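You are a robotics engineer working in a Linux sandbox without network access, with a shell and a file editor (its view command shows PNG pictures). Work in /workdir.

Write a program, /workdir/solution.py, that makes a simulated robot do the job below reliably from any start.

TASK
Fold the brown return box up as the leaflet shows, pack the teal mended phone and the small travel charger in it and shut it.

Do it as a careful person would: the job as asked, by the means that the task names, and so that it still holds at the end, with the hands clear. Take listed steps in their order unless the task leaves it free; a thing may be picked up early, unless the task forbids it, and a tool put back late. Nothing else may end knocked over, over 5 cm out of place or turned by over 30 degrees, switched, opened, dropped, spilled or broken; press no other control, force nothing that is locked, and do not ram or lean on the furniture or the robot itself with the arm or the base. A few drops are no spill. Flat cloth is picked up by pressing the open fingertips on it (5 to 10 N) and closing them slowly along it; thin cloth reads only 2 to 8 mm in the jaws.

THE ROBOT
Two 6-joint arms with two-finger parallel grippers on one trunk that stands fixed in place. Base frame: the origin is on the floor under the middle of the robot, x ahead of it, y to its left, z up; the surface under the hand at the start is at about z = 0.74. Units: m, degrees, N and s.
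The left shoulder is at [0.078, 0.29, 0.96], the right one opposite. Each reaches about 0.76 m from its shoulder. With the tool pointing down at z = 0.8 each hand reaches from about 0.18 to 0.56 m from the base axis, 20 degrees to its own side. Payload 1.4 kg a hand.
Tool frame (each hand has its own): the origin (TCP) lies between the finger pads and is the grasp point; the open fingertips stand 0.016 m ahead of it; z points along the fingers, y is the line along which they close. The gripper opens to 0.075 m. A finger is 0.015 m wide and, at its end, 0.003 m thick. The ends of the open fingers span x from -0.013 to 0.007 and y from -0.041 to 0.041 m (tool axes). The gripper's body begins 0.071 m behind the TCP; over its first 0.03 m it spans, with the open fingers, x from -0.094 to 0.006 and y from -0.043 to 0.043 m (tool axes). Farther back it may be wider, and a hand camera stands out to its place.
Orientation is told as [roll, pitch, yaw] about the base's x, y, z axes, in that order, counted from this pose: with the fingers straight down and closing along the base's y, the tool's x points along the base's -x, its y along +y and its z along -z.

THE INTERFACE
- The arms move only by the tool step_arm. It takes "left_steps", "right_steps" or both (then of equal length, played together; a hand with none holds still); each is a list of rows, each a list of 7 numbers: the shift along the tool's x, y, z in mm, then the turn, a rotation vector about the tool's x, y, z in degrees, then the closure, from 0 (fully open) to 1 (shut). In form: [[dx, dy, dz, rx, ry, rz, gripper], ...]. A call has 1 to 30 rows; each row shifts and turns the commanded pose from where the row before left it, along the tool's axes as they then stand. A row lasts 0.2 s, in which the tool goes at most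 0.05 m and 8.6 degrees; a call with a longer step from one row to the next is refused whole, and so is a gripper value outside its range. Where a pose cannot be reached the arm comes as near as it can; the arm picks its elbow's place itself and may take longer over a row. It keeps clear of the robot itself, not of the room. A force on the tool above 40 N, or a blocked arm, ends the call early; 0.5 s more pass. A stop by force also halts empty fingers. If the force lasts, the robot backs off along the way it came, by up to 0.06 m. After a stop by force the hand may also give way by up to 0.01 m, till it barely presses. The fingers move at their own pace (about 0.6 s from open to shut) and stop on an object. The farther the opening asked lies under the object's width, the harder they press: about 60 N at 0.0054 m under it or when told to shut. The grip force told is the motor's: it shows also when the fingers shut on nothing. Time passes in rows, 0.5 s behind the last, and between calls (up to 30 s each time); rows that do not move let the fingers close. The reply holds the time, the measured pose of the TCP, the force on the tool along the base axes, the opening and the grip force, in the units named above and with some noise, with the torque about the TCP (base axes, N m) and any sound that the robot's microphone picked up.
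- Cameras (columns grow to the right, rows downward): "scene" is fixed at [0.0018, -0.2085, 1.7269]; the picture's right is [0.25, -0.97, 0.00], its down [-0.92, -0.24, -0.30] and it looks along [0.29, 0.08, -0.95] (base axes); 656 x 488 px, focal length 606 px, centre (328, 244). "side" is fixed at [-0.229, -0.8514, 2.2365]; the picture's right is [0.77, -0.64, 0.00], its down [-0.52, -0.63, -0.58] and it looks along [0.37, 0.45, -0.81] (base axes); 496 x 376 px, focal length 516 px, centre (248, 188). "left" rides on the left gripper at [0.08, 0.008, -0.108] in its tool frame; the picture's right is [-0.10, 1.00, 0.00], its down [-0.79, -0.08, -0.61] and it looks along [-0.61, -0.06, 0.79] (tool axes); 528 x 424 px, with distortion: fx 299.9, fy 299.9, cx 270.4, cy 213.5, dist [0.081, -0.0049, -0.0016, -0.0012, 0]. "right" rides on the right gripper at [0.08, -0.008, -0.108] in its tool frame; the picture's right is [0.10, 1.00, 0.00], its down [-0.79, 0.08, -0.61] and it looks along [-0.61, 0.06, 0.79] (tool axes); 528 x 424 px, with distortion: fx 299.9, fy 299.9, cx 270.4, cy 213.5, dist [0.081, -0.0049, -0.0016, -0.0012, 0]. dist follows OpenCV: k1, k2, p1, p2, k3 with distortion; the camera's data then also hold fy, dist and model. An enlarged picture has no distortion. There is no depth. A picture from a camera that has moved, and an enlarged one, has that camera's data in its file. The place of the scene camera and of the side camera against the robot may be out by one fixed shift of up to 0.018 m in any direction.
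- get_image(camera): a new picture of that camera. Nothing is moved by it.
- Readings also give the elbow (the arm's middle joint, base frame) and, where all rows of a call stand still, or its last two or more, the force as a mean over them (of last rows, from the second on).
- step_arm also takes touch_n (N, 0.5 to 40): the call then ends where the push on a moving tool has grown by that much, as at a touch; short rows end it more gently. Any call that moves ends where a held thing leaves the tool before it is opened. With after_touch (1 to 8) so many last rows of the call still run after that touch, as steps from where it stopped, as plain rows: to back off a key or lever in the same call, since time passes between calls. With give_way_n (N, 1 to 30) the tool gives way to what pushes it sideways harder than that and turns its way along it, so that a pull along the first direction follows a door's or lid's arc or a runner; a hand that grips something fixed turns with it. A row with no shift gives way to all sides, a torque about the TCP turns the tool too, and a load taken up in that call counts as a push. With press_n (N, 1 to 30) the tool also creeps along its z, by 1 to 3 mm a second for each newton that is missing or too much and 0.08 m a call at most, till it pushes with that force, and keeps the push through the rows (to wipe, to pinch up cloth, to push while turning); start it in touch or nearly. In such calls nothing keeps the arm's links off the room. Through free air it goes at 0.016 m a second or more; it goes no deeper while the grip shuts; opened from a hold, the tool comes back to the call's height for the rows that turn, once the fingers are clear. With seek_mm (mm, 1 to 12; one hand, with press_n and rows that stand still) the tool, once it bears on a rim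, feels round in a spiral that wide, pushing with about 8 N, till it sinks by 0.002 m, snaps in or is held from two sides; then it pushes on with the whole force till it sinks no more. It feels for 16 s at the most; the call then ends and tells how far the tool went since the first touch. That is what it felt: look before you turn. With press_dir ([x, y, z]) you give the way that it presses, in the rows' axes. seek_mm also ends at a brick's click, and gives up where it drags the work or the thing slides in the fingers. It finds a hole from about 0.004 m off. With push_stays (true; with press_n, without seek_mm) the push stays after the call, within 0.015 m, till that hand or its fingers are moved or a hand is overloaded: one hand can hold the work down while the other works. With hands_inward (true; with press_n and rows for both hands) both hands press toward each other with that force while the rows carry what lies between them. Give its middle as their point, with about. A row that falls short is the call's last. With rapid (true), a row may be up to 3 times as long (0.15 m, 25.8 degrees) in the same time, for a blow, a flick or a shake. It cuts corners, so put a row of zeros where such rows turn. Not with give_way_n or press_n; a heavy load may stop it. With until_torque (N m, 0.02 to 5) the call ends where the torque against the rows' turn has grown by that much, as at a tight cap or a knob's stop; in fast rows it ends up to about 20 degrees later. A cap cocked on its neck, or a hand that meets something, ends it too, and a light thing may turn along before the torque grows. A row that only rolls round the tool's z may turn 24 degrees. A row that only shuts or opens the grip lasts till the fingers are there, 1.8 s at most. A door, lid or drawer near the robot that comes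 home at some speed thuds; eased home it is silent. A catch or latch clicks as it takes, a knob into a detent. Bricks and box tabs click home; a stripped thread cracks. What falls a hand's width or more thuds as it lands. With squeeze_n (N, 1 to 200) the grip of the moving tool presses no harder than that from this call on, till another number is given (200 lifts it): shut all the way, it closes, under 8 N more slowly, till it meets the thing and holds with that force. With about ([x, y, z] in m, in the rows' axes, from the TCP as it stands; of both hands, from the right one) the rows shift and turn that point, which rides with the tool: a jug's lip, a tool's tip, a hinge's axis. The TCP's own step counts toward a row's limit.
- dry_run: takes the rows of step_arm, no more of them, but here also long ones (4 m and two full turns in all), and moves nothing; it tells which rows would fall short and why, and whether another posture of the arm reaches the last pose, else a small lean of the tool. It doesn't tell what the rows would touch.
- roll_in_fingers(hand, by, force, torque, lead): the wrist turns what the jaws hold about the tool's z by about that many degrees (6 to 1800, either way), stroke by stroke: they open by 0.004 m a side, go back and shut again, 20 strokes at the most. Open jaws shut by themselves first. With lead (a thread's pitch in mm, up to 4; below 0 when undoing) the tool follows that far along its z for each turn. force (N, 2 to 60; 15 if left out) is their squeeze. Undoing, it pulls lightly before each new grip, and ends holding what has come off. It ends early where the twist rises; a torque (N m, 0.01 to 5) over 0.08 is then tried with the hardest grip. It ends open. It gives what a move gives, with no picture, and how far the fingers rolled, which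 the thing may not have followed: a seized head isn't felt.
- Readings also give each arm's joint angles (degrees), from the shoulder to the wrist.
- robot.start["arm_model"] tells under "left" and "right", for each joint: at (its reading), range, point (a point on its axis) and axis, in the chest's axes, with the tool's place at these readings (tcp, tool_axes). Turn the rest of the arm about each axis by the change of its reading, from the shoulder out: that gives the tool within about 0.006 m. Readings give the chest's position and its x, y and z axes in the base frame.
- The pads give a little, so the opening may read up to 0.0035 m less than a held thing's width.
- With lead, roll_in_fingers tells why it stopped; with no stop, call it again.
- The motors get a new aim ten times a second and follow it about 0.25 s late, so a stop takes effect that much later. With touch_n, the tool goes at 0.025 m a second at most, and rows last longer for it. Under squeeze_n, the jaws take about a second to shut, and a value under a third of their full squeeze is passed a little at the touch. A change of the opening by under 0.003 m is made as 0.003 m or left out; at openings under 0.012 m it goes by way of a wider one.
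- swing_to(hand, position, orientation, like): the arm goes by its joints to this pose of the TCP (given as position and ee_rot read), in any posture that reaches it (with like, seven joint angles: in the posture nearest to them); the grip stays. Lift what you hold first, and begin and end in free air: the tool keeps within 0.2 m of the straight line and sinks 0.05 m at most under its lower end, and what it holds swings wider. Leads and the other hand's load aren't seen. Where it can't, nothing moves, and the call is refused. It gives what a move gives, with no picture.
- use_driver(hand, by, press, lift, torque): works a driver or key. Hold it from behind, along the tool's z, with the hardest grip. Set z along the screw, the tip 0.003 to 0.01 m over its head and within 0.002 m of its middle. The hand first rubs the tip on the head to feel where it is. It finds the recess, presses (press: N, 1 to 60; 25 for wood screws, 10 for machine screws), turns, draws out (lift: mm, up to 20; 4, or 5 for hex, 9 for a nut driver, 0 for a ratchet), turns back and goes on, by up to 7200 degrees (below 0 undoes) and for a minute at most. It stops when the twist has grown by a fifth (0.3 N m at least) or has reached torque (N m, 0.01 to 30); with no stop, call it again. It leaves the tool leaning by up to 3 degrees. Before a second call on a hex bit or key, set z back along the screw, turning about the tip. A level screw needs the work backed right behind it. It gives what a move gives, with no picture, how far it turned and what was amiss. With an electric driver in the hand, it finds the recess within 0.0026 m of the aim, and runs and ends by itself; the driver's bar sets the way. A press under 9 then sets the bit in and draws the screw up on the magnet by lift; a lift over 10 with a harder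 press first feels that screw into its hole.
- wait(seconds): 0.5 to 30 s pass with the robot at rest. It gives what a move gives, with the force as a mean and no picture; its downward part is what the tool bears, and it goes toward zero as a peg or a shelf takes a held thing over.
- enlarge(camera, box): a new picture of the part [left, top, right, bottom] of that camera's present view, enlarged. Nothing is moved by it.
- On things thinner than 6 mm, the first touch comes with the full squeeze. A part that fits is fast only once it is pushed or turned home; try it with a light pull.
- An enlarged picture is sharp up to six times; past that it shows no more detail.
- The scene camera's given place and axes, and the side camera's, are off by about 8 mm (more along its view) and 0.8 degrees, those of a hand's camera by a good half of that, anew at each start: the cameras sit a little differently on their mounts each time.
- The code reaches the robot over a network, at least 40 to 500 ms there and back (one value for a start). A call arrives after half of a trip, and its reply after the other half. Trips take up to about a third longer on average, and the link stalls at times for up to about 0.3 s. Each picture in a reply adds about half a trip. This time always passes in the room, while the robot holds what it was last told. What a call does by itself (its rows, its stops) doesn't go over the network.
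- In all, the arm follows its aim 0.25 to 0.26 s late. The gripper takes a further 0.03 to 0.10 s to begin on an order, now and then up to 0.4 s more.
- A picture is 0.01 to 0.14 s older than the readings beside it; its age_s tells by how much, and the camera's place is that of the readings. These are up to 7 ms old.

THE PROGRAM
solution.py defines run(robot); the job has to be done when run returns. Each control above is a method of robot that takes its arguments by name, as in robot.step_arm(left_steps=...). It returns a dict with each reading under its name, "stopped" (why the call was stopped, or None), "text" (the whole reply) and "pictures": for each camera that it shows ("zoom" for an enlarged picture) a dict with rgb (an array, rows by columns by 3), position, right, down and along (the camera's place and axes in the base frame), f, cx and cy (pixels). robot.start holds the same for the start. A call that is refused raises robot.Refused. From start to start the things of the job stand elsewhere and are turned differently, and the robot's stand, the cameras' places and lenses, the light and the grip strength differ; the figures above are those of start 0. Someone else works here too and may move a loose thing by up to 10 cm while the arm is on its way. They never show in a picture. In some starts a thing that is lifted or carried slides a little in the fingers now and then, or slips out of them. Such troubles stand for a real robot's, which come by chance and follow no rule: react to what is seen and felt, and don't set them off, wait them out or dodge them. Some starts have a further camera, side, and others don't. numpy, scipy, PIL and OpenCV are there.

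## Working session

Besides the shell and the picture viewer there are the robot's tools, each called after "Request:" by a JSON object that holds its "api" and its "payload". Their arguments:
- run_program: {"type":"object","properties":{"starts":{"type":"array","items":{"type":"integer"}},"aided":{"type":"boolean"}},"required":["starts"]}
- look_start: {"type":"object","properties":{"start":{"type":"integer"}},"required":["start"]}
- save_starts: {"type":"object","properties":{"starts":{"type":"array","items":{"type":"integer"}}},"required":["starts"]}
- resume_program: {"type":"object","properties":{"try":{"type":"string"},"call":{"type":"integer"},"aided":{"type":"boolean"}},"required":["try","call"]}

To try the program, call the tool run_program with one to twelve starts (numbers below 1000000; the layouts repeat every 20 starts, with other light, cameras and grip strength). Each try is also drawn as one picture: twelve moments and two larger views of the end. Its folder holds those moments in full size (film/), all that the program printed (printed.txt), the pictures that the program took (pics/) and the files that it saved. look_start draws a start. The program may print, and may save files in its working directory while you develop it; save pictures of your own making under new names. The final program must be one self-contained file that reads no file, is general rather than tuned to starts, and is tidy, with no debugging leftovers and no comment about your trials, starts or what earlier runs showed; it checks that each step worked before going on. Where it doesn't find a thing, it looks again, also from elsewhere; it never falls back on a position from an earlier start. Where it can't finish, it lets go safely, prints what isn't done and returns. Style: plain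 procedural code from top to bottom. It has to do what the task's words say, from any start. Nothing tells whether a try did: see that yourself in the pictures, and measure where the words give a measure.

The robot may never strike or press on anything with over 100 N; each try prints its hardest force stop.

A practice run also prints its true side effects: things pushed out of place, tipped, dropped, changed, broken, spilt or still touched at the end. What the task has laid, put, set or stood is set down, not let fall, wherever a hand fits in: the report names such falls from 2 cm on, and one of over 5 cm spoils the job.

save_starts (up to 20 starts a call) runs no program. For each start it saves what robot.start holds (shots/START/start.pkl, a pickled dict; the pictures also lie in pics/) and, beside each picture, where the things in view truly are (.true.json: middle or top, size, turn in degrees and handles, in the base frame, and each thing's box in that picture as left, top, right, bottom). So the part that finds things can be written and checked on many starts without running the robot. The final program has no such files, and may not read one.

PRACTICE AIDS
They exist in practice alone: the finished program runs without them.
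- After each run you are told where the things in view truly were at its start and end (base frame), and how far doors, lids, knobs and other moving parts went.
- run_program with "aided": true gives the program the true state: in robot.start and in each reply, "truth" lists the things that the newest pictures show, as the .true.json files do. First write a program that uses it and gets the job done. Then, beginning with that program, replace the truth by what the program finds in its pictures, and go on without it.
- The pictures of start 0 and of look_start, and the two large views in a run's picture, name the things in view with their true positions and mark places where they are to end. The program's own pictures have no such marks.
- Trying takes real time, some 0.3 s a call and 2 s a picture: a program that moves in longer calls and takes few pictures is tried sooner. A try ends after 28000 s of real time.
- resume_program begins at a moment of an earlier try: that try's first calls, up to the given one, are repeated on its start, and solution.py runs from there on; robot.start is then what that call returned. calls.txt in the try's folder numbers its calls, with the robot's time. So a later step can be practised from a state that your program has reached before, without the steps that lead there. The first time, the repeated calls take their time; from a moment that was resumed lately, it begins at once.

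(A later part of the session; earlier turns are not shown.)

```bash
cd /workdir && cat src/b_see.py
```

```text
# ---------------------------------------------------------------- the blank (mm; u to its right, v toward the lid)

HALF_OUTLINE = [
    (27.5, -145.3), (30.5, -148.3), (60.5, -148.3), (63, -145.3), (75.8, -145.3), (78.7, -107.7), (79, -102),
    (83.3, -102), (83.3, -68), (82, -62), (82.5, -59), (84.8, -59), (84.8, -109.3), (109.3, -109.3), (119, -89.5),
    (119, -59), (121, -59), (121, 59), (119, 59), (119, 85), (109, 105), (85, 105), (85, 59), (82, 59), (82, 102),
    (78.3, 102), (78.3, 107.3), (83.5, 108.2), (88.3, 111.3), (96.3, 119.5), (102.5, 129), (108.4, 141),
    (108.4, 195.5), (78.3, 208), (78.3, 215), (72.3, 215.5), (60.5, 245.3)]
OUTLINE = np.array(HALF_OUTLINE + [(-u, v) for u, v in HALF_OUTLINE[::-1]]) / 1000


def edge_samples(polygon, step, shortest):
    """Points along a polygon's longer edges, with the outward normals."""
    turn = np.sign(cv2.contourArea(polygon.astype(np.float32), True))
    points, normals = [], []
    for a, b in zip(polygon, np.roll(polygon, -1, 0)):
        length = norm(b - a)
        if length >= shortest:
            n = max(1, int((length - 0.003) / step))
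            for t in (np.arange(n) + 0.5) / n:
                points.append(a + (b - a) * (0.0015 + t * (length - 0.003)) / length)
                normals.append(turn * np.array([b[1] - a[1], a[0] - b[0]]) / length)
    return np.array(points), np.array(normals)


def lying(x, y, yaw):
    return frame(rz(yaw), (x, y, BOARD_Z + CARD / 2))


# ---------------------------------------------------------------- cameras

def camera_frame(picture):
    u, _, v = np.linalg.svd(np.stack([picture["right"], picture["down"], picture["along"]], 1))
    return frame(u @ v, picture["position"])


def pixels(picture, X):
    """Where points given in the camera's own axes fall in the picture."""
    depth = np.maximum(X[..., 2], 1e-3)
    x, y = X[..., 0] / depth, X[..., 1] / depth
    if picture.get("dist") is not None:
        k1, k2, p1, p2, k3 = picture["dist"]
        r2 = np.minimum(x * x + y * y, 4)
        k = 1 + r2 * (k1 + r2 * (k2 + r2 * k3))
        x, y = x * k + 2 * p1 * x * y + p2 * (r2 + 2 * x * x), y * k + p1 * (r2 + 2 * y * y) + 2 * p2 * x * y
    return np.stack([picture["cx"] + picture["f"] * x, picture["cy"] + picture.get("fy", picture["f"]) * y], -1)


def project(picture, X):
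    return pixels(picture, carry(inv(picture["pose"]), X))


def hand_camera(hand, q, side, fix=None):
    fix = S[hand]["fix"] if fix is None else fix
    return true_tip(hand, q, side, fix) @ S[hand]["mount"] @ nudge(fix[12:18])


def look(camera):
    picture = dict(S["robot"].get_image(camera=camera)["pictures"][camera])
    if camera in HANDS:
        picture.update(hand=camera, q=S[camera]["q"], side=play_side(camera), width=S[camera]["width"])
        picture["pose"] = hand_camera(camera, picture["q"], picture["side"])
    else:
        picture["pose"] = camera_frame(picture) @ nudge(S.get("scene_fix", np.zeros(6)))
    picture["hidden"] = robot_mask(picture)
    return picture


def look_closely(points):
    """An enlarged part of the scene camera's view that holds these points."""
    view = S["scene"]
    spots = project(view, points)
    middle, half = (spots.max(0) + spots.min(0)) / 2, (spots.max(0) - spots.min(0)) / 2 + 8
    size = np.array(view["rgb"].shape[1::-1])
    half = size * np.clip((half / size).max(), 1 / 12, 0.5)
    middle = np.clip(middle, half, size - half)
    box = [int(v) for v in (*(middle - half), *(middle + half))]
    picture = dict(S["robot"].enlarge(camera="scene", box=box)["pictures"]["zoom"])
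    picture["pose"] = camera_frame(picture) @ nudge(S.get("scene_fix", np.zeros(6)))
    picture["hidden"] = robot_mask(picture)
    return picture


def corners(xs, ys, zs):
    return np.array([(x, y, z) for x in xs for y in ys for z in zs]) / 1000


def hand_shapes(width):
    """Convex pieces of a gripper, in the axes of its fingertips."""
    shapes = []
    for s in (-1, 1):
        half = width * 500
        cuts = [corners((back, 7), (s * half, s * (half + thick)), (-depth,))
                for depth, back, thick in ((0, -6, 2.5), (29, -32, 8), (52, -55, 18), (77, -98, 28), (90, -98, 28))]
        shapes += [np.vstack(pair) for pair in zip(cuts, cuts[1:])]
    return shapes + [corners((-98, 10), (-48 - width * 100, 48 + width * 100), (-82, -112))]


def arm_shapes(hand):
    """Convex pieces of a whole arm as it stands, in the base frame."""
    T = tip(hand)
    shapes = [carry(T, s) for s in hand_shapes(S[hand]["width"])]
    shapes += [carry(T, corners((-80, -8), (-36, 36), (-110, -165))), carry(T, corners((-20, 80), (-2, 18), (-117, -133))),
               carry(T, corners((72, 112), (-20, 24), (-106, -146)))]
    joints = links(hand, S[hand]["q"])[:4]
    ball = np.vstack([corners((-577, 577), (-577, 577), (-577, 577)), np.eye(3), -np.eye(3)])
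    for a, b, radius in zip(joints, joints[1:], (0.06, 0.055, 0.065)):
        shapes.append(np.vstack([a + ball * radius, b + ball * radius]))
    return shapes


def robot_mask(picture):
    """The part of a picture that the robot may cover."""
    mask = np.zeros(picture["rgb"].shape[:2], np.uint8)
    for hand in HANDS:
        shapes = arm_shapes(hand)
        for shape in shapes[:9] if picture.get("hand") == hand else shapes:
            X = carry(inv(picture["pose"]), shape)
            if (X[:, 2] > 0.01).sum() > 2:
                spots = np.clip(pixels(picture, X[X[:, 2] > 0.01]), -5000, 5000)
                cv2.fillConvexPoly(mask, cv2.convexHull(spots.astype(np.int32)), 1)
    grow = 9 if S.get("calibrated") else 31
    return cv2.dilate(mask, np.ones((grow, grow), np.uint8)) > 0


def sample(image, spots):
    spots = spots.astype(np.float32)
    return cv2.remap(image, spots[..., 0], spots[..., 1], cv2.INTER_LINEAR, borderValue=(np.nan,) * 3)


def brownness(picture):
    rgb = cv2.GaussianBlur(picture["rgb"].astype(np.float32), (0, 0), 0.7)
    return rgb[..., 0] - rgb[..., 2]


def steepest_fall(image, spots, normals, reach):
    """How far along each normal the image falls most steeply, and by how much."""
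    steps = np.arange(-reach - 1, reach + 1.01, 0.5)
    profile = sample(image, spots[:, None] + steps[None, :, None] * normals[:, None])
    fall = profile[:, :-4] - profile[:, 4:]
    seen = np.isfinite(fall[:, fall.shape[1] // 2])
    fall = np.nan_to_num(fall)
    i, k = np.arange(len(fall)), np.clip(fall.argmax(1), 1, fall.shape[1] - 2)
    a, b, c = fall[i, k - 1], fall[i, k], fall[i, k + 1]
    return steps[2:-2][k] + 0.5 * np.clip(0.5 * (a - c) / np.minimum(a - 2 * b + c, -1e-6), -1, 1), b * seen


def from_above(picture, image, xs, ys, z):
    """The image as a map of the plane at height z: rows along x, columns along y."""
    x, y = np.meshgrid(xs, ys, indexing="ij")
    X = carry(inv(picture["pose"]), np.stack([x, y, np.full_like(x, z)], -1))
    spots = pixels(picture, X)
    spots[X[..., 2] < 0.02] = -9
    return sample(image, spots)


def warmth(picture):
    rgb = cv2.GaussianBlur(picture["rgb"].astype(np.float32), (0, 0), 0.8)
    return (rgb[..., 0] - rgb[..., 2]) / (rgb[..., 0] + rgb[..., 2] + 10)


def search_blank(picture):
    """The best match of the blank's outline on the table, and how clearly it stands out."""
    cell, half = 0.005, 56
    xs, ys = np.arange(-0.1, 1.0, cell), np.arange(-0.5, 0.75, cell)
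    image = warmth(picture)
    image[picture["hidden"]] = np.nan
    view = from_above(picture, image, xs, ys, BOARD_Z + CARD)
    known = np.isfinite(view).astype(np.float32)
    view = np.nan_to_num(view)
    best = (-1, None)
    for yaw in np.arange(0, 360, 5) * DEG:
        inside = np.zeros((2 * half + 1,) * 2, np.uint8)
        cv2.fillPoly(inside, [np.int32(((OUTLINE @ rz(yaw)[:2, :2].T)[:, ::-1] / cell + half) * 16)], 1, shift=4)
        around = cv2.dilate(inside, np.ones((9, 9), np.uint8)) - inside
        rim = inside - cv2.erode(inside, np.ones((9, 9), np.uint8))
        means = []
        for part in (rim, around):
            part = (part / part.sum()).astype(np.float32)
            share = cv2.matchTemplate(known, part, cv2.TM_CCORR)
            means.append(cv2.matchTemplate(view, part, cv2.TM_CCORR) / np.maximum(share, 0.01))
        score = (means[0] - means[1]) * np.sqrt(np.clip(share, 0, 1)) * (share > 0.4)
        i, j = np.unravel_index(score.argmax(), score.shape)
        if score[i, j] > best[0]:
            best = (score[i, j], lying(xs[i + half], ys[j + half], yaw))
    return best


def fit_blank(picture, guess, reaches=(30, 20, 10, 5, 3, 3)):
    """The flat blank's pose in the camera's axes, by its outline, with the weight that it deserves."""
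    points, normals = edge_samples(OUTLINE, 0.003, 0.008)
    keep = (np.abs(np.abs(points[:, 0]) - 0.0835) > 0.0035) | (np.abs(points[:, 1]) > 0.11)
    points, normals = points[keep], np.c_[normals[keep], np.zeros(keep.sum())]
    image = brownness(picture)
    image[picture["hidden"]] = np.nan
    first = pose = inv(picture["pose"]) @ guess
    for reach in reaches:
        facing = ((inv(pose)[:2, 3] - points) * normals[:, :2]).sum(1) > 0
        X = np.c_[points, np.where(facing, -CARD / 2, CARD / 2)]
        spots = pixels(picture, carry(pose, X))
        along = pixels(picture, carry(pose, X + np.cross(UP, normals) * 0.001)) - spots
        across = along[:, ::-1] * (1, -1) / np.maximum(np.linalg.norm(along, axis=1), 1e-9)[:, None]
        across *= np.sign((across * (pixels(picture, carry(pose, X + normals * 0.001)) - spots)).sum(1))[:, None]
        offset, fall = steepest_fall(image, spots, across, reach)
        good = (fall > 8) & (carry(pose, X)[:, 2] > 0.02)
        if good.sum() < 40:
            return None
        X, across, found = X[good], across[good], (spots + offset[:, None] * across)[good]
        for _ in range(4):
            misses = [((pixels(picture, carry(pose @ nudge(x), X)) - found) * across).sum(1)
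                      for x in np.vstack([np.zeros(6), np.eye(6) * 1e-5])]
            miss, J = misses[0], (np.array(misses[1:]) - misses[0]).T / 1e-5
            weight = 1 / (1 + (miss / max(0.5, reach / 6)) ** 2) ** (2 if reach < 8 else 1)
            H = J.T @ (J * weight[:, None])
            prior = np.diag([1e3, 1e3, 1e3, 1e3, 1e3, 1e2]) * reach ** 2
            moved = inv(first) @ pose
            pull = prior @ np.r_[moved[:3, 3], rotvec(moved[:3, :3])]
            pose = pose @ nudge(-np.linalg.solve(H + prior, J.T @ (weight * miss) + pull))
    close = np.abs(miss) < 1
    if close.sum() < 50 or close.mean() < 0.7:
        return None
    return pose, np.linalg.inv(H + np.eye(6))


def find_apexes(picture):
    """The corners of the two open fingertips, where they show against the card."""
    image = brownness(picture)
    card = np.percentile(image, 90)
    found = []
    for s in (-1, 1):
        T = inv(S[picture["hand"]]["mount"])
        guess = pixels(picture, carry(T, np.array([APEX * (1, s, 1), APEX * (1, s, 1) + (0, s * 0.0044, -0.024)])))
        x, y = guess[0].astype(int)
        dark = (image[y - 50:y + 60, x - 45:x + 45] < 0.55 * card).astype(np.uint8)
        count, labels = cv2.connectedComponents(cv2.morphologyEx(dark, cv2.MORPH_OPEN, np.ones((4, 4), np.uint8)))
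        finger = labels == np.bincount(labels[-1], minlength=count + 1)[1:].argmax() + 1
        rows, columns = np.nonzero(finger)
        if not len(rows) or not 10 < rows.min() < 90 or finger[rows.min() + 6].sum() > 22:
            return None
        top = np.array([columns[rows <= rows.min() + 1].mean() + x - 45, rows.min() + y - 50.0])
        down = unit(guess[1] - guess[0])
        out = s * np.array([down[1], -down[0]])
        edge = top + np.arange(7, 26)[:, None] * down
        offset, fall = steepest_fall(-image, edge, np.tile(out, (len(edge), 1)), 6)
        slope, side = np.polyfit(np.arange(7, 26), offset, 1)
        end, fall_end = steepest_fall(-image, top + (side - np.arange(2, 4.1))[:, None] * out, np.tile(-down, (3, 1)), 4)
        if fall.min() < 0.2 * card or fall_end.min() < 0.15 * card or abs(slope) > 0.15:
            return None
        found.append(top + side * out - end.mean() * down)
    return np.array(found)


# ---------------------------------------------------------------- calibration

APEX = np.array([0.005, 0.0406, -0.0003])      # outer corner of an open fingertip on the camera's side
# Per arm: joint zeros, shift and tilt of its foot, shift and turn of its camera on the mount.
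FIX_GUESS = np.r_[np.zeros(10), -1.0 * DEG, np.zeros(7)]
FIX_SPREAD = np.r_[np.array([1, 1, 1, 3, 3, 3]) * DEG, [0.005] * 3, np.array([0.2, 0.3, 0.05]) * DEG,
                   [0.006] * 3, [0.4 * DEG] * 3]
SCENE_SPREAD = np.r_[[0.012] * 3, [0.8 * DEG] * 3]
VIEW_NOISE = np.diag(np.r_[[0.0005] * 3, [0.1 * DEG] * 3] ** 2)


def use_view(picture, reaches=(30, 20, 10, 5, 3, 3)):
    """Add a picture of the flat blank to what the calibration goes by."""
    fit = fit_blank(picture, S["box"], reaches)
    if fit is None:
        return False
    hand = picture.get("hand")
    view = dict(seen=fit[0], weight=np.linalg.cholesky(np.linalg.inv(fit[1] + VIEW_NOISE)).T, spell=len(S["spells"]) - 1)
    if hand:
        S[hand]["views"].append(dict(view, q=picture["q"], side=picture["side"]))
        apexes = find_apexes(picture) if picture["width"] > 0.074 else None
        if apexes is not None:
            S[hand]["apexes"].append(apexes)
            S[hand]["lens"] = {k: picture[k] for k in ("f", "fy", "cx", "cy", "dist") if k in picture}
    else:
        S["scene_views"].append(dict(view, pose=camera_frame(picture)))
    return True


def calibrate():
    """Find the errors of both arms and of the cameras, and the blank's places, that explain all views best."""
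    def unpack(x):
        fixes = {hand: FIX_GUESS + FIX_SPREAD * x[18 * i:18 * i + 18] for i, hand in enumerate(HANDS)}
        return fixes, SCENE_SPREAD * x[36:42], [lying(*p) for p in x[42:].reshape(-1, 3) * 0.01]

    def misfit(view, camera, box):
        D = inv(view["seen"]) @ inv(camera) @ box
        return view["weight"] @ np.r_[D[:3, 3], cv2.Rodrigues(D[:3, :3])[0].ravel()]

    def misfits(x):
        fixes, scene, boxes = unpack(x)
        out = [misfit(v, v["pose"] @ nudge(scene), boxes[v["spell"]]) for v in S["scene_views"]]
        for hand in HANDS:
            out += [misfit(v, hand_camera(hand, v["q"], v["side"], fixes[hand]), boxes[v["spell"]]) for v in S[hand]["views"]]
            if S[hand]["apexes"]:
                X = carry(inv(S[hand]["mount"] @ nudge(fixes[hand][12:])), [APEX * (1, -1, 1), APEX])
                out.append((pixels(S[hand]["lens"], X) - np.median(S[hand]["apexes"], 0)).ravel() / 0.4)
        return np.concatenate(out + [x[:42]])

    start = np.r_[S["errors"], np.ravel([(*T[:2, 3], yaw_of(T)) for T in S["spells"]]) * 100]
    result = least_squares(misfits, start, loss="soft_l1", f_scale=2.0, xtol=1e-5, ftol=1e-4, max_nfev=25)
    fixes, S["scene_fix"], S["spells"] = unpack(result.x)
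    S["errors"], S["box"] = result.x[:42], S["spells"][-1]
    S["scene"]["pose"] = camera_frame(S["scene"]) @ nudge(S["scene_fix"])
    for hand in HANDS:
        S[hand]["fix"] = fixes[hand]
    return result.fun


def viewpoint(hand, target, R, distance):
    """The fingertips' pose from which the hand camera has the target just ahead of the fingers."""
    return frame(R, target - R @ (S[hand]["mount"][:3, 3] + distance * unit([-0.48, 0, 0.88])))


def park(hand):
    return frame(tool(-UP, [-1, 0, 0]), (0.22, 0.46 if hand == "left" else -0.46, 0.96))
```

```bash
cd /workdir && cat src/e_cal.py src/dev.py src/x.py; cat mk.sh; ls src w
```

```text
def survey(hand, plan):
    middle = carry(S["box"], (0, 0.02, 0))
    heading = np.arctan2(*(middle - ARM_FOOT[hand])[1::-1])
    for i, (pitch, roll, turn, distance) in enumerate(plan):
        for extra in range(0, 40, 5):
            R = rz(heading) @ ry(-(pitch + extra) * DEG) @ rx(roll * DEG) @ POINT_DOWN @ rz(turn * DEG)
            T = viewpoint(hand, middle, R, distance)
            if slack(hand, T) > 3: break
        else:
            continue
        a = S[hand]["aim"]; b = joints_for(hand, T)
        n = int(np.abs(b - a).max() / (6 * DEG)) + 1
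        send({hand: list(np.linspace(a, b, n + 1)[1:]) + [b] * 2})
        p = look(hand)
        ok = use_view(p)
        print(hand, i, extra, ok, len(S[hand]["apexes"]), S[hand]["apexes"][-1:] and S[hand]["apexes"][-1].ravel())
        if i == 0: calibrate()


def startup(robot):
    begin(Counted(robot))
    for hand in HANDS:
        swing(hand, park(hand))
    S["scene"] = look("scene")
    score, S["box"] = search_blank(S["scene"])
    print("blank", score, S["box"][:3, 3] * 1000, yaw_of(S["box"]) / DEG)
    S.update(spells=[S["box"]], scene_views=[], errors=np.zeros(42))
    print(use_view(look_closely(carry(S["box"], np.c_[OUTLINE * 1.1, 0 * OUTLINE[:, 0]]))))
    calibrate()
    plan = [(5, 0, 0, .36), (0, 0, 60, .3), (25, 25, 50, .26), (30, 0, 0, .2), (25, -25, -50, .26), (0, 0, -60, .28), (0, 0, 0, .22)]
    for hand in HANDS:
        survey(hand, plan)
        go(hand, shifted(tip(hand), UP * .08), park(hand))
    t = time.process_time()
    r = calibrate()
    S["calibrated"] = True
    print("cal", time.process_time() - t, np.sqrt((r ** 2).mean()), np.abs(r).max(), S["errors"], S["box"][:3, 3] * 1000, yaw_of(S["box"]) / DEG)
    ckpt("cal")


# ---------------------------------------------------------------- development only
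import pickle, time, os
np.set_printoptions(suppress=True, precision=1, linewidth=200)


class Counted:
    def __init__(self, robot, n=0):
        self.robot, self.n, self.start, self.Refused, self.last = robot, n, robot.start, robot.Refused, robot.start

    def __getattr__(self, name):
        def call(**kw):
            self.n += 1
            self.last = getattr(self.robot, name)(**kw)
            return self.last
        return call


def ckpt(name):
    pickle.dump(({k: v for k, v in S.items() if k != "robot"}, S["robot"].n), open(f"ck_{name}.pkl", "wb"))
    print(f"== ckpt {name} call {S['robot'].n} t={S['reply']['time_s']}")


def restore(robot, path):
    state, n = pickle.load(open(path, "rb"))
    S.clear(); S.update(state); S["robot"] = Counted(robot, n)


def truth():
    return {t["name"].replace("brown return box", "").strip() or "box": t for t in S["robot"].last.get("truth", [])}


def tell(label="", *hands):
    t = truth()
    s = label
    for h in hands:
        s += f" {h[0]}tip {carry(inv(S['box']), tip(h)[:3, 3]) * 1000} w {S[h]['width'] * 1000:.1f} g {S['reply'][h + '_grasp_force']} F {np.array(S['reply'][h + '_wrist_force'])}"
    if "box" in t: s += f" box {t['box']['centre']} {t['box']['yaw']} tilt {t['box']['tilt']}"
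    s += " | " + ", ".join(f"{k} {v['now']:.0f}" for k, v in t.items() if "now" in v and abs(v["now"]) > 0.9)
    snd = {k: v for k, v in S["reply"].items() if "sound" in k or "hear" in k}
    print(s, snd or "")


def keep(name, picture):
    pickle.dump((picture, truth(), {k: S[k] for k in ("box", "angles") if k in S}), open(f"p_{name}.pkl", "wb"))
    cv2.imwrite(f"p_{name}.png", picture["rgb"][..., ::-1])


def snap(name, r=0.15, c=None):
    c = S["box"][:3, 3] if c is None else c
    keep(name, look_closely(c + corners((-r * 700, r * 700), (-r * 700, r * 700), (0, 40))))


def at(p, fingers, side):
    return S["box"] @ frame(tool(fingers, side), np.array(p) / 1000)


def inbox(v):
    return S["box"][:3, :3] @ np.array(v, float)


def cheat_box():
    """Follow the box by the truth (aided runs only)."""
    t = truth()
    if "box" in t:
        T = lying(*t["box"]["centre"][:2], t["box"]["yaw"] * DEG)
        if "gauge" not in S: S["gauge"] = S["box"] @ inv(T)
        S["box"] = S["gauge"] @ T


def closure(width):
    return float(np.clip(1 - width / 0.075, 0, 1))


def run(robot):
    restore(robot, "/workdir/runs/006_start6/ck_cal.pkl")
    h = "left"
    S["gauge"] = S["box"] @ inv(lying(.405, .143, -92 * DEG))
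    w = .05
    def pose(u, v, z, t=8 * DEG):
        c = np.array([0, np.cos(t), np.sin(t)])
        return at(np.array([u, v, z]) + c * (w * 500 + 1.2), (0, np.sin(t), -np.cos(t)), (1, 0, 0))
    def low():
        T = inv(S["box"]) @ tip(h)
        return (T[:3, 3] - np.sign(T[1, 1]) * T[:3, 1] * (w / 2 + .0012)) * 1000
    go(h, pose(45, -50, 25), grip=closure(w))
    go(h, pose(45, -50, 5), within=.001)
    follow(h, [pose(45, -50, z) for z in (3, 1, -1)], rest=2)
    print("down", low())
    for v in np.arange(-51, -64, -1.5):
        follow(h, [pose(45, v, -1.5)])
        print(v, low(), S["reply"][h + "_wrist_force"])
    keep("slot", look(h)); tell("in", h)
    ckpt("in")
    c = carry(S["box"], (0, .04, 0))
    T = pose(45, -57, -3.5)
    for a0, a1 in ((0, -20), (-20, -50), (-50, -20)):
        ps = [frame(p=c) @ frame(rz(a * DEG)) @ frame(p=-c) @ T for a in np.linspace(a0, a1, 11)]
        follow(h, ps, rest=2)
        keep(f"a{a0}", look(h)); tell(f"turn {a1}", h)
#!/bin/bash
cd /workdir/src; cat "$@" > ../solution.py; python3 -m py_compile ../solution.py
src:
a_core.py
b_see.py
dev.py
e_cal.py
x.py

w:
a.png
b.png
base.py
cal.pkl
crop.py
e1.py
geo.py
kin.py
lay.pkl
lay.py
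m.png
mont.py
rect.png
rect.py
sc0.png
sc12.png
sc16.png
sc4.png
sc8.png
t1.py
t10.py
t11.py
t12.py
t2.py
t3.py
t4.py
t5.py
t6.py
t7.py
t8.py
t9.py
```

View /workdir/start0/pics/000_scene.png

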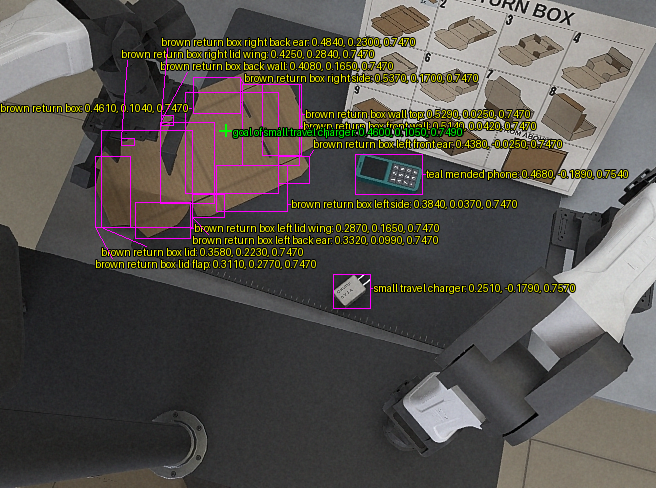

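```bash
cd /workdir && ls shots/0 shots/0/* | head -30; cat shots/6/*/000_scene.true.json 2>/dev/null | head -c 5000; ls runs; ls runs/023_start6 runs/023_start6/*
```

```text
shots/0/start.pkl

shots/0:
pics
start.pkl

shots/0/pics:
000_left.json
000_left.png
000_left.true.json
000_right.json
000_right.png
000_right.true.json
000_scene.json
000_scene.png
000_scene.true.json
000_side.json
000_side.png
000_side.true.json
{"time_s": 0.0, "things": [{"name": "brown return box", "centre": [0.405, 0.143, 0.747], "size": [0.163, 0.123, 0.003], "yaw": -92.0, "tilt": 0, "foot_top_z": [0.746, 0.749], "box": [221, 213, 299, 273]}, {"name": "teal mended phone", "centre": [0.484, -0.181, 0.754], "size": [0.112, 0.046, 0.017], "yaw": -107.0, "tilt": 0, "foot_top_z": [0.746, 0.763], "box": [372, 176, 424, 204]}, {"name": "brown return box inside", "top": [0.407, 0.143, 0.749], "size": [0.136, 0.086], "yaw": -92.0}, {"name": "small travel charger", "centre": [0.29, -0.237, 0.757], "size": [0.062, 0.032, 0.023], "yaw": 96.0, "tilt": 0, "foot_top_z": [0.746, 0.769], "box": [425, 258, 457, 278]}, {"name": "brown return box left front ear", "centre": [0.327, 0.247, 0.747], "handles": [[0.308, 0.24, 0.747]], "moves": "turns", "axis": [0.04, 1.0, 0.0], "pivot": [0.351, 0.247, 0.747], "now": -0.0, "shut_open": [90.0, 0.0], "box": [206, 271, 222, 295]}, {"name": "brown return box left side", "centre": [0.409, 0.244, 0.747], "moves": "turns", "axis": [1.0, -0.04, 0.0], "pivot": [0.408, 0.225, 0.747], "now": -0.0, "shut_open": [90.0, 0.0], "box": [203, 220, 223, 273]}, {"name": "brown return box inner wall", "centre": [0.278, 0.148, 0.747], "handles": [[0.267, 0.149, 0.747]], "moves": "turns", "axis": [0.04, 1.0, 0.0], "pivot": [0.298, 0.147, 0.747], "now": 0.0, "shut_open": [90.0, 0.0], "box":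 [225, 286, 299, 311]}, {"name": "brown return box left back ear", "centre": [0.489, 0.241, 0.747], "handles": [[0.505, 0.232, 0.747]], "moves": "turns", "axis": [-0.04, -1.0, 0.0], "pivot": [0.467, 0.242, 0.747], "now": 0.0, "shut_open": [90.0, 0.0], "box": [204, 201, 220, 222]}, {"name": "brown return box wall top", "centre": [0.301, 0.147, 0.747], "moves": "turns", "axis": [0.04, 1.0, 0.0], "pivot": [0.304, 0.147, 0.747], "now": 0.0, "shut_open": [90.0, 0.0], "box": [225, 283, 299, 293]}, {"name": "brown return box front wall", "centre": [0.324, 0.146, 0.747], "moves": "turns", "axis": [0.04, 1.0, 0.0], "pivot": [0.343, 0.146, 0.747], "now": -0.0, "shut_open": [90.0, 0.0], "box": [222, 266, 300, 291]}]}002_start4
003_start4
004_start0
004_start15
004_start6
005_start4
006_start6
007_start6
008_start6
009_start6
010_start6
011_start6
012_start6
013_start6
014_start6
015_start6
016_start6
017_start6
018_start6
019_start6
020_start6
021_start6
022_start6
023_start6
runs/023_start6/calls.txt
runs/023_start6/ck_in.pkl
runs/023_start6/film.png
runs/023_start6/p_a-20.pkl
runs/023_start6/p_a-20.png
runs/023_start6/p_a-50.pkl
runs/023_start6/p_a-50.png
runs/023_start6/p_a0.pkl
runs/023_start6/p_a0.png
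runs/023_start6/p_slot.pkl
runs/023_start6/p_slot.png
runs/023_start6/printed.txt
runs/023_start6/solution.py

runs/023_start6:
calls.txt
ck_in.pkl
film
film.png
p_a-20.pkl
p_a-20.png
p_a-50.pkl
p_a-50.png
p_a0.pkl
p_a0.png
p_slot.pkl
p_slot.png
pics
printed.txt
solution.py

runs/023_start6/film:
00_54s.png
01_60s.png
02_60s.png
03_65s.png
04_65s.png
05_71s.png
06_71s.png
07_76s.png
08_76s.png
09_83s.png
10_83s.png
11_87s.png

runs/023_start6/pics:
063_left.json
063_left.png
065_left.json
065_left.png
068_left.json
068_left.png
070_left.json
070_left.png
```

```bash
cd /workdir && cat w/base.py; cat w/t12.py; python3 -c "
import pickle,numpy as np
L=pickle.load(open('w/lay.pkl','rb'))
print(type(L)); 
k=list(L)[0] if isinstance(L,dict) else 0
print(L[k])
"; cat w/mont.py w/crop.py
```

```text
import numpy as np, cv2, pickle
from scipy.spatial.transform import Rotation as Rot
R0=np.diag([-1.,1,-1])
def rpy(*a): return Rot.from_euler('xyz',a,degrees=True).as_matrix()@R0
def pose(r,h): return np.array(r[h+'_position']),rpy(*r[h+'_ee_rot'])
def T_(R=np.eye(3),p=(0,0,0)):
    T=np.eye(4); T[:3,:3]=R; T[:3,3]=p; return T
def exp6(x): return T_(Rot.from_rotvec(x[3:]).as_matrix(),x[:3])
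def camT(p):
    R=np.stack([p['right'],p['down'],p['along']],1); u,_,v=np.linalg.svd(R)
    return T_(u@v,p['position'])
def projc(p,Xc):
    x=Xc[...,0]/Xc[...,2]; y=Xc[...,1]/Xc[...,2]
    if 'dist' in p:
        k1,k2,p1,p2,k3=p['dist']; r2=np.minimum(x*x+y*y,4); k=1+r2*(k1+r2*(k2+r2*k3))
        x,y=x*k+2*p1*x*y+p2*(r2+2*x*x),y*k+p1*(r2+2*y*y)+2*p2*x*y
    return np.stack([p['cx']+p['f']*x,p['cy']+p.get('fy',p['f'])*y],-1)
def app(T,X): return X@T[:3,:3].T+T[:3,3]
HALF=[(0,-145.3),(27.5,-145.3),(30.5,-148.3),(60.5,-148.3),(63,-145.3),(75.8,-145.3),(78.7,-107.7),(79,-102),(83.3,-102),(83.3,-68),(82,-62),(82.5,-59),(84.8,-59),(84.8,-109.3),(109.3,-109.3),(119,-89.5),(119,-59),(121,-59),(121,59),(119,59),(119,85),(109,105),(85,105),(85,59),(82,59),(82,102),(78.3,102),(78.3,107.3),(83.5,108.2),(88.3,111.3),(96.3,119.5),(102.5,129),(108.4,141),(108.4,195.5),(78.3,208),(78.3,215),(72.3,215.5),(60.5,245.3),(0,245.3)]
OUT=np.array(HALF+[(-u,v) for u,v in HALF[-2:0:-1]])/1000
SLOT=np.array([(26.6,-57.8),(26.6,-53.4),(63.3,-53.4),(63.3,-57.8)])/1000
def samples(poly,step=.003,minlen=.008):
    P=[];D=[]
    for a,b in zip(poly,np.roll(poly,-1,0)):
        L=np.linalg.norm(b-a)
        if L<minlen: continue
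        n=max(1,int((L-.003)/step))
        for t in (np.arange(n)+.5)/n: P.append(a+(b-a)*(.0015+t*(L-.003))/L); D.append((b-a)/L)
    return np.array(P),np.array(D)
def brown(rgb):
    f=cv2.GaussianBlur(rgb.astype(np.float32),(0,0),.7)
    return f[...,0]-f[...,2]
def fitflat(p,Tbc,rng=(30,20,10,5,3,3),th=.0028,mask=None):
    """Tbc: box->camera. box z=0 at underside"""
    P,D=samples(OUT); N=np.stack([D[:,1],-D[:,0]],1)
    keep=~((np.abs(P[:,0])>.08)&(np.abs(P[:,0])<.087)&(np.abs(P[:,1])<.11)); P,D,N=P[keep],D[keep],N[keep]
    B=brown(p['rgb']); G=p['rgb'].astype(np.float32).sum(2)/3
    if mask is not None: B[mask]=np.nan
    for w in rng:
        C=np.linalg.inv(Tbc)[:3,3]
        facing=((C[:2]-P)*N).sum(1)>0
        X=np.c_[P,np.where(facing,0,th)]
        Xc=app(Tbc,X); q=projc(p,Xc); qd=projc(p,app(Tbc,X+np.c_[D,0*D[:,0]]*.001))-q
        qd/=np.linalg.norm(qd,axis=1)[:,None]; n=np.stack([qd[:,1],-qd[:,0]],1)
        qn=projc(p,app(Tbc,X+np.c_[N,0*D[:,0]]*.001))-q; n*=np.sign((n*qn).sum(1))[:,None]
        s=np.arange(-w-2,w+2.01,.5); S=(q[:,None]+s[None,:,None]*n[:,None]).astype(np.float32)
        prof=cv2.remap(B,S[...,0],S[...,1],cv2.INTER_LINEAR,borderValue=np.nan)
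        g=prof[:,:-4]-prof[:,4:]; ok=np.isfinite(g[:,g.shape[1]//2])&(Xc[:,2]>.02); g=np.nan_to_num(g)
        k=np.clip(g.argmax(1),1,g.shape[1]-2); i=np.arange(len(k))
        a,b,c=g[i,k-1],g[i,k],g[i,k+1]; off=s[2:-2][k]+.5*np.clip(.5*(a-c)/np.minimum(a-2*b+c,-1e-6),-1,1)
        ok&=b>8
        tgt=q+off[:,None]*n
        for it in range(4):
            def res(x): return ((projc(p,app(exp6(x)@Tbc,X[ok]))-tgt[ok])*n[ok]).sum(1)
            r=res(np.zeros(6)); J=np.stack([(res(e*1e-5)-r)/1e-5 for e in np.eye(6)],1)
            W=1/(1+(r/max(.5,w/6))**2)**(2 if w<8 else 1)
            x=-np.linalg.solve(J.T@(J*W[:,None])+np.eye(6)*50,J.T@(W*r)); Tbc=exp6(x)@Tbc
    return Tbc,(np.abs(r)<1).sum(),np.median(np.abs(r)),(X[ok][np.abs(r)<1],tgt[ok][np.abs(r)<1],n[ok][np.abs(r)<1])
def drawflat(p,Tbc,sc=1):
    im=cv2.resize(p['rgb'][:,:,::-1],None,fx=sc,fy=sc)
    P,_=samples(OUT,.002,0); Xc=app(Tbc,np.c_[P,0*P[:,0]+.0028])
    for q in projc(p,Xc[Xc[:,2]>.02]):
        if np.abs(q).max()<2000: cv2.circle(im,(int((q[0]+.5)*sc),int((q[1]+.5)*sc)),0,(0,255,0),1)
    return im
import pickle, numpy as np, cv2, sys
sys.path.insert(0,'/workdir')
import solution as s
ims=[]
for k in range(20):
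    st=pickle.load(open(f'shots/{k}/start.pkl','rb'))
    p=dict(st['pictures']['scene']); p['pose']=s.camera_frame(p)
    xs,ys=np.arange(.9,.1,-.0033),np.arange(.6,-.4,-.0033)
    im=np.nan_to_num(s.from_above(p,p['rgb'].astype(np.float32),xs,ys,.746))
    im=(255*(im/255)**.7).astype(np.uint8)[...,::-1].copy()
    cv2.putText(im,str(k),(3,15),0,.5,(0,255,255)); ims.append(im)
cv2.imwrite('w/m.png',np.vstack([np.hstack(ims[i:i+5]) for i in range(0,20,5)]))
<class 'dict'>
{'brown return box': {'name': 'brown return box', 'centre': [0.461, 0.104, 0.747], 'size': [0.163, 0.123, 0.003], 'yaw': 41.0, 'tilt': 0, 'foot_top_z': [0.746, 0.749], 'box': [158, 139, 316, 269]}, 'teal mended phone': {'name': 'teal mended phone', 'centre': [0.468, -0.189, 0.754], 'size': [0.112, 0.046, 0.017], 'yaw': 89.0, 'tilt': 0, 'foot_top_z': [0.746, 0.763], 'box': [-2, 220, 65, 260]}, 'brown return box inside': {'name': 'brown return box inside', 'top': [0.46, 0.105, 0.749], 'size': [0.136, 0.086], 'yaw': 41.0}, 'small travel charger': {'name': 'small travel charger', 'centre': [0.251, -0.179, 0.757], 'size': [0.062, 0.032, 0.023], 'yaw': -36.0, 'tilt': 0, 'foot_top_z': [0.746, 0.769]}, 'brown return box left lid wing': {'name': 'brown return box left lid wing', 'centre': [0.287, 0.165, 0.747], 'handles': [[0.275, 0.166, 0.747]], 'moves': 'turns', 'axis': [-0.65, 0.76, 0.0], 'pivot': [0.3, 0.172, 0.747], 'now': 0.0, 'shut_open': [90.0, 0.0], 'box': [246, 15, 326, 114]}, 'brown return box left back ear': {'name': 'brown return box left back ear', 'centre': [0.332, 0.099, 0.747], 'handles': [[0.327, 0.116, 0.747]], 'moves': 'turns', 'axis': [0.76, 0.65, 0.0], 'pivot': [0.346, 0.081, 0.747], 'now': 0.0, 'shut_open': [90.0, 0.0], 'box': [191, 92, 245, 141]}, 'brown return box lid': {'name': 'brown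 return box lid', 'centre': [0.358, 0.223, 0.747], 'moves': 'turns', 'axis': [0.76, 0.65, 0.0], 'pivot': [0.395, 0.18, 0.747], 'now': -0.0, 'shut_open': [90.0, 0.0], 'box': [248, 23, 420, 201]}, 'brown return box back wall': {'name': 'brown return box back wall', 'centre': [0.408, 0.165, 0.747], 'moves': 'turns', 'axis': [0.76, 0.65, 0.0], 'pivot': [0.42, 0.15, 0.747], 'now': -0.0, 'shut_open': [90.0, 0.0], 'box': [221, 114, 339, 221]}, 'brown return box lid flap': {'name': 'brown return box lid flap', 'centre': [0.311, 0.277, 0.747], 'handles': [[0.306, 0.283, 0.747]], 'moves': 'turns', 'axis': [0.76, 0.65, 0.0], 'pivot': [0.321, 0.265, 0.747], 'now': -0.0, 'shut_open': [90.0, 0.0], 'box': [334, 9, 439, 138]}, 'brown return box left side': {'name': 'brown return box left side', 'centre': [0.384, 0.037, 0.747], 'moves': 'turns', 'axis': [-0.65, 0.76, 0.0], 'pivot': [0.399, 0.05, 0.747], 'now': -0.0, 'shut_open': [90.0, 0.0], 'box': [131, 116, 220, 206]}, 'brown return box right lid wing': {'name': 'brown return box right lid wing', 'centre': [0.425, 0.284, 0.747], 'handles': [[0.426, 0.296, 0.747]], 'moves': 'turns', 'axis': [0.65, -0.76, 0.0], 'pivot': [0.416, 0.273, 0.747], 'now': 0.0, 'shut_open': [90.0, 0.0], 'box': [340, 145, 415, 201]}, 'brown return box right back ear': {'name': 'brown return box right back ear', 'centre': [0.484, 0.23, 0.747], 'handles': [[0.471, 0.24, 0.747]], 'moves': 'turns', 'axis': [0.76, 0.65, 0.0], 'pivot': [0.5, 0.214, 0.747], 'now': 0.0, 'shut_open': [90.0, 0.0], 'box': [315, 202, 348, 236]}, 'brown return box left front ear': {'name': 'brown return box left front ear', 'centre': [0.438, -0.025, 0.747], 'handles': [[0.456, -0.033, 0.747]], 'moves': 'turns', 'axis': [-0.76, -0.65, 0.0], 'pivot': [0.422, -0.007, 0.747], 'now': -0.0, 'shut_open':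 [90.0, 0.0], 'box': [118, 188, 158, 227]}, 'brown return box right side': {'name': 'brown return box right side', 'centre': [0.537, 0.17, 0.747], 'moves': 'turns', 'axis': [0.65, -0.76, 0.0], 'pivot': [0.522, 0.157, 0.747], 'now': 0.0, 'shut_open': [90.0, 0.0], 'box': [255, 222, 332, 280]}, 'brown return box front wall': {'name': 'brown return box front wall', 'centre': [0.514, 0.042, 0.747], 'moves': 'turns', 'axis': [-0.76, -0.65, 0.0], 'pivot': [0.501, 0.057, 0.747], 'now': -0.0, 'shut_open': [90.0, 0.0], 'box': [140, 206, 253, 283]}, 'brown return box wall top': {'name': 'brown return box wall top', 'centre': [0.529, 0.025, 0.747], 'moves': 'turns', 'axis': [-0.76, -0.65, 0.0], 'pivot': [0.526, 0.027, 0.747], 'now': 0.0, 'shut_open': [90.0, 0.0], 'box': [196, 257, 234, 283]}}
import sys,cv2,numpy as np
def mont(files,out,cols=2,w=656,gain=1.0):
    ims=[]
    for f in files:
        im=cv2.imread(f) if isinstance(f,str) else f
        h=int(w*0.78)
        s=min(w/im.shape[1],h/im.shape[0]); im=cv2.resize(im,None,fx=s,fy=s,interpolation=cv2.INTER_AREA if s<1 else cv2.INTER_CUBIC)
        if gain!=1: im=(255*(im/255.)**(1/gain)).astype(np.uint8)
        c=np.zeros((h,w,3),np.uint8); c[:im.shape[0],:im.shape[1]]=im[:h,:w]
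        if isinstance(f,str): cv2.putText(c,f.split('/')[-1][:-4],(4,16),0,.55,(0,255,255),1,cv2.LINE_AA)
        ims.append(c)
    while len(ims)%cols: ims.append(0*ims[0])
    cv2.imwrite(out,np.vstack([np.hstack(ims[i:i+cols]) for i in range(0,len(ims),cols)]))
if __name__=='__main__':
    mont(sys.argv[4:],'/workdir/w/m.png',int(sys.argv[1]),int(sys.argv[2]),float(sys.argv[3]))
import cv2, numpy as np, sys
x0,y0,x1,y1,z,cols=map(float,sys.argv[1:7]); cols=int(cols); ims=[]
for n in sys.argv[7:]:
    im=cv2.imread(n)[int(y0):int(y1),int(x0):int(x1)]
    im=cv2.resize((255*(im/255.)**.6).astype(np.uint8),None,fx=z,fy=z,interpolation=cv2.INTER_CUBIC)
    cv2.putText(im,n.split('/')[-1][2:-4],(5,20),0,.7,(0,255,255),1); ims.append(im)
while len(ims)%cols: ims.append(ims[0]*0)
cv2.imwrite("/workdir/w/m.png",np.vstack([np.hstack(ims[i:i+cols]) for i in range(0,len(ims),cols)]))
```

```bash
cd /workdir && python3 w/t12.py && python3 -c "
import pickle,numpy as np
L=pickle.load(open('w/lay.pkl','rb'))
for k in L:
    b=L[k]['brown return box'];p=L[k].get('teal mended phone');c=L[k].get('small travel charger')
    print(k,b['centre'][:2],b['yaw'],p and (p['centre'][:2],p['yaw']),c and (c['centre'][:2],c['yaw']))
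"
```

```text
0 [0.461, 0.104] 41.0 ([0.468, -0.189], 89.0) ([0.251, -0.179], -36.0)
1 [0.468, 0.18] -55.0 ([0.472, -0.236], 148.0) ([0.416, -0.12], -45.0)
2 [0.51, 0.247] 135.0 ([0.472, -0.142], -161.0) ([0.411, -0.047], -152.0)
3 [0.36, 0.168] -36.0 ([0.382, -0.218], -21.0) ([0.431, -0.121], 101.0)
4 [0.497, 0.166] 90.0 ([0.49, -0.159], -164.0) ([0.297, -0.114], -117.0)
5 [0.481, 0.249] 134.0 ([0.525, -0.035], 40.0) ([0.305, -0.094], -83.0)
6 [0.405, 0.143] -92.0 ([0.484, -0.181], -107.0) ([0.29, -0.237], 96.0)
7 [0.507, 0.18] 7.0 ([0.541, -0.162], 64.0) ([0.411, -0.083], 56.0)
8 [0.536, 0.14] 144.0 ([0.603, -0.223], 87.0) ([0.392, -0.221], -114.0)
9 [0.395, 0.147] -123.0 ([0.455, -0.27], 83.0) ([0.359, -0.231], 32.0)
10 [0.372, 0.291] -90.0 ([0.463, -0.084], -86.0) ([0.351, -0.008], 76.0)
11 [0.503, 0.169] -93.0 ([0.51, -0.158], 116.0) ([0.405, -0.106], 83.0)
12 [0.494, 0.263] -73.0 ([0.45, -0.063], -55.0) ([0.311, -0.119], -175.0)
13 [0.463, 0.085] 119.0 ([0.235, -0.242], -90.0) ([0.317, -0.254], -95.0)
14 [0.516, 0.102] 113.0 ([0.485, -0.292], -117.0) ([0.33, -0.169], 27.0)
15 [0.448, 0.102] -93.0 ([0.437, -0.17], 100.0) ([0.356, -0.198], -155.0)
16 [0.427, 0.083] -48.0 ([0.303, -0.234], 26.0) ([0.311, -0.324], 176.0)
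17 [0.465, 0.187] -169.0 ([0.519, -0.172], 147.0) ([0.391, -0.178], 164.0)
18 [0.426, 0.084] -26.0 ([0.462, -0.308], -12.0) ([0.44, -0.213], -26.0)
19 [0.487, 0.169] -20.0 ([0.529, -0.157], 62.0) ([0.493, -0.052], 148.0)
```

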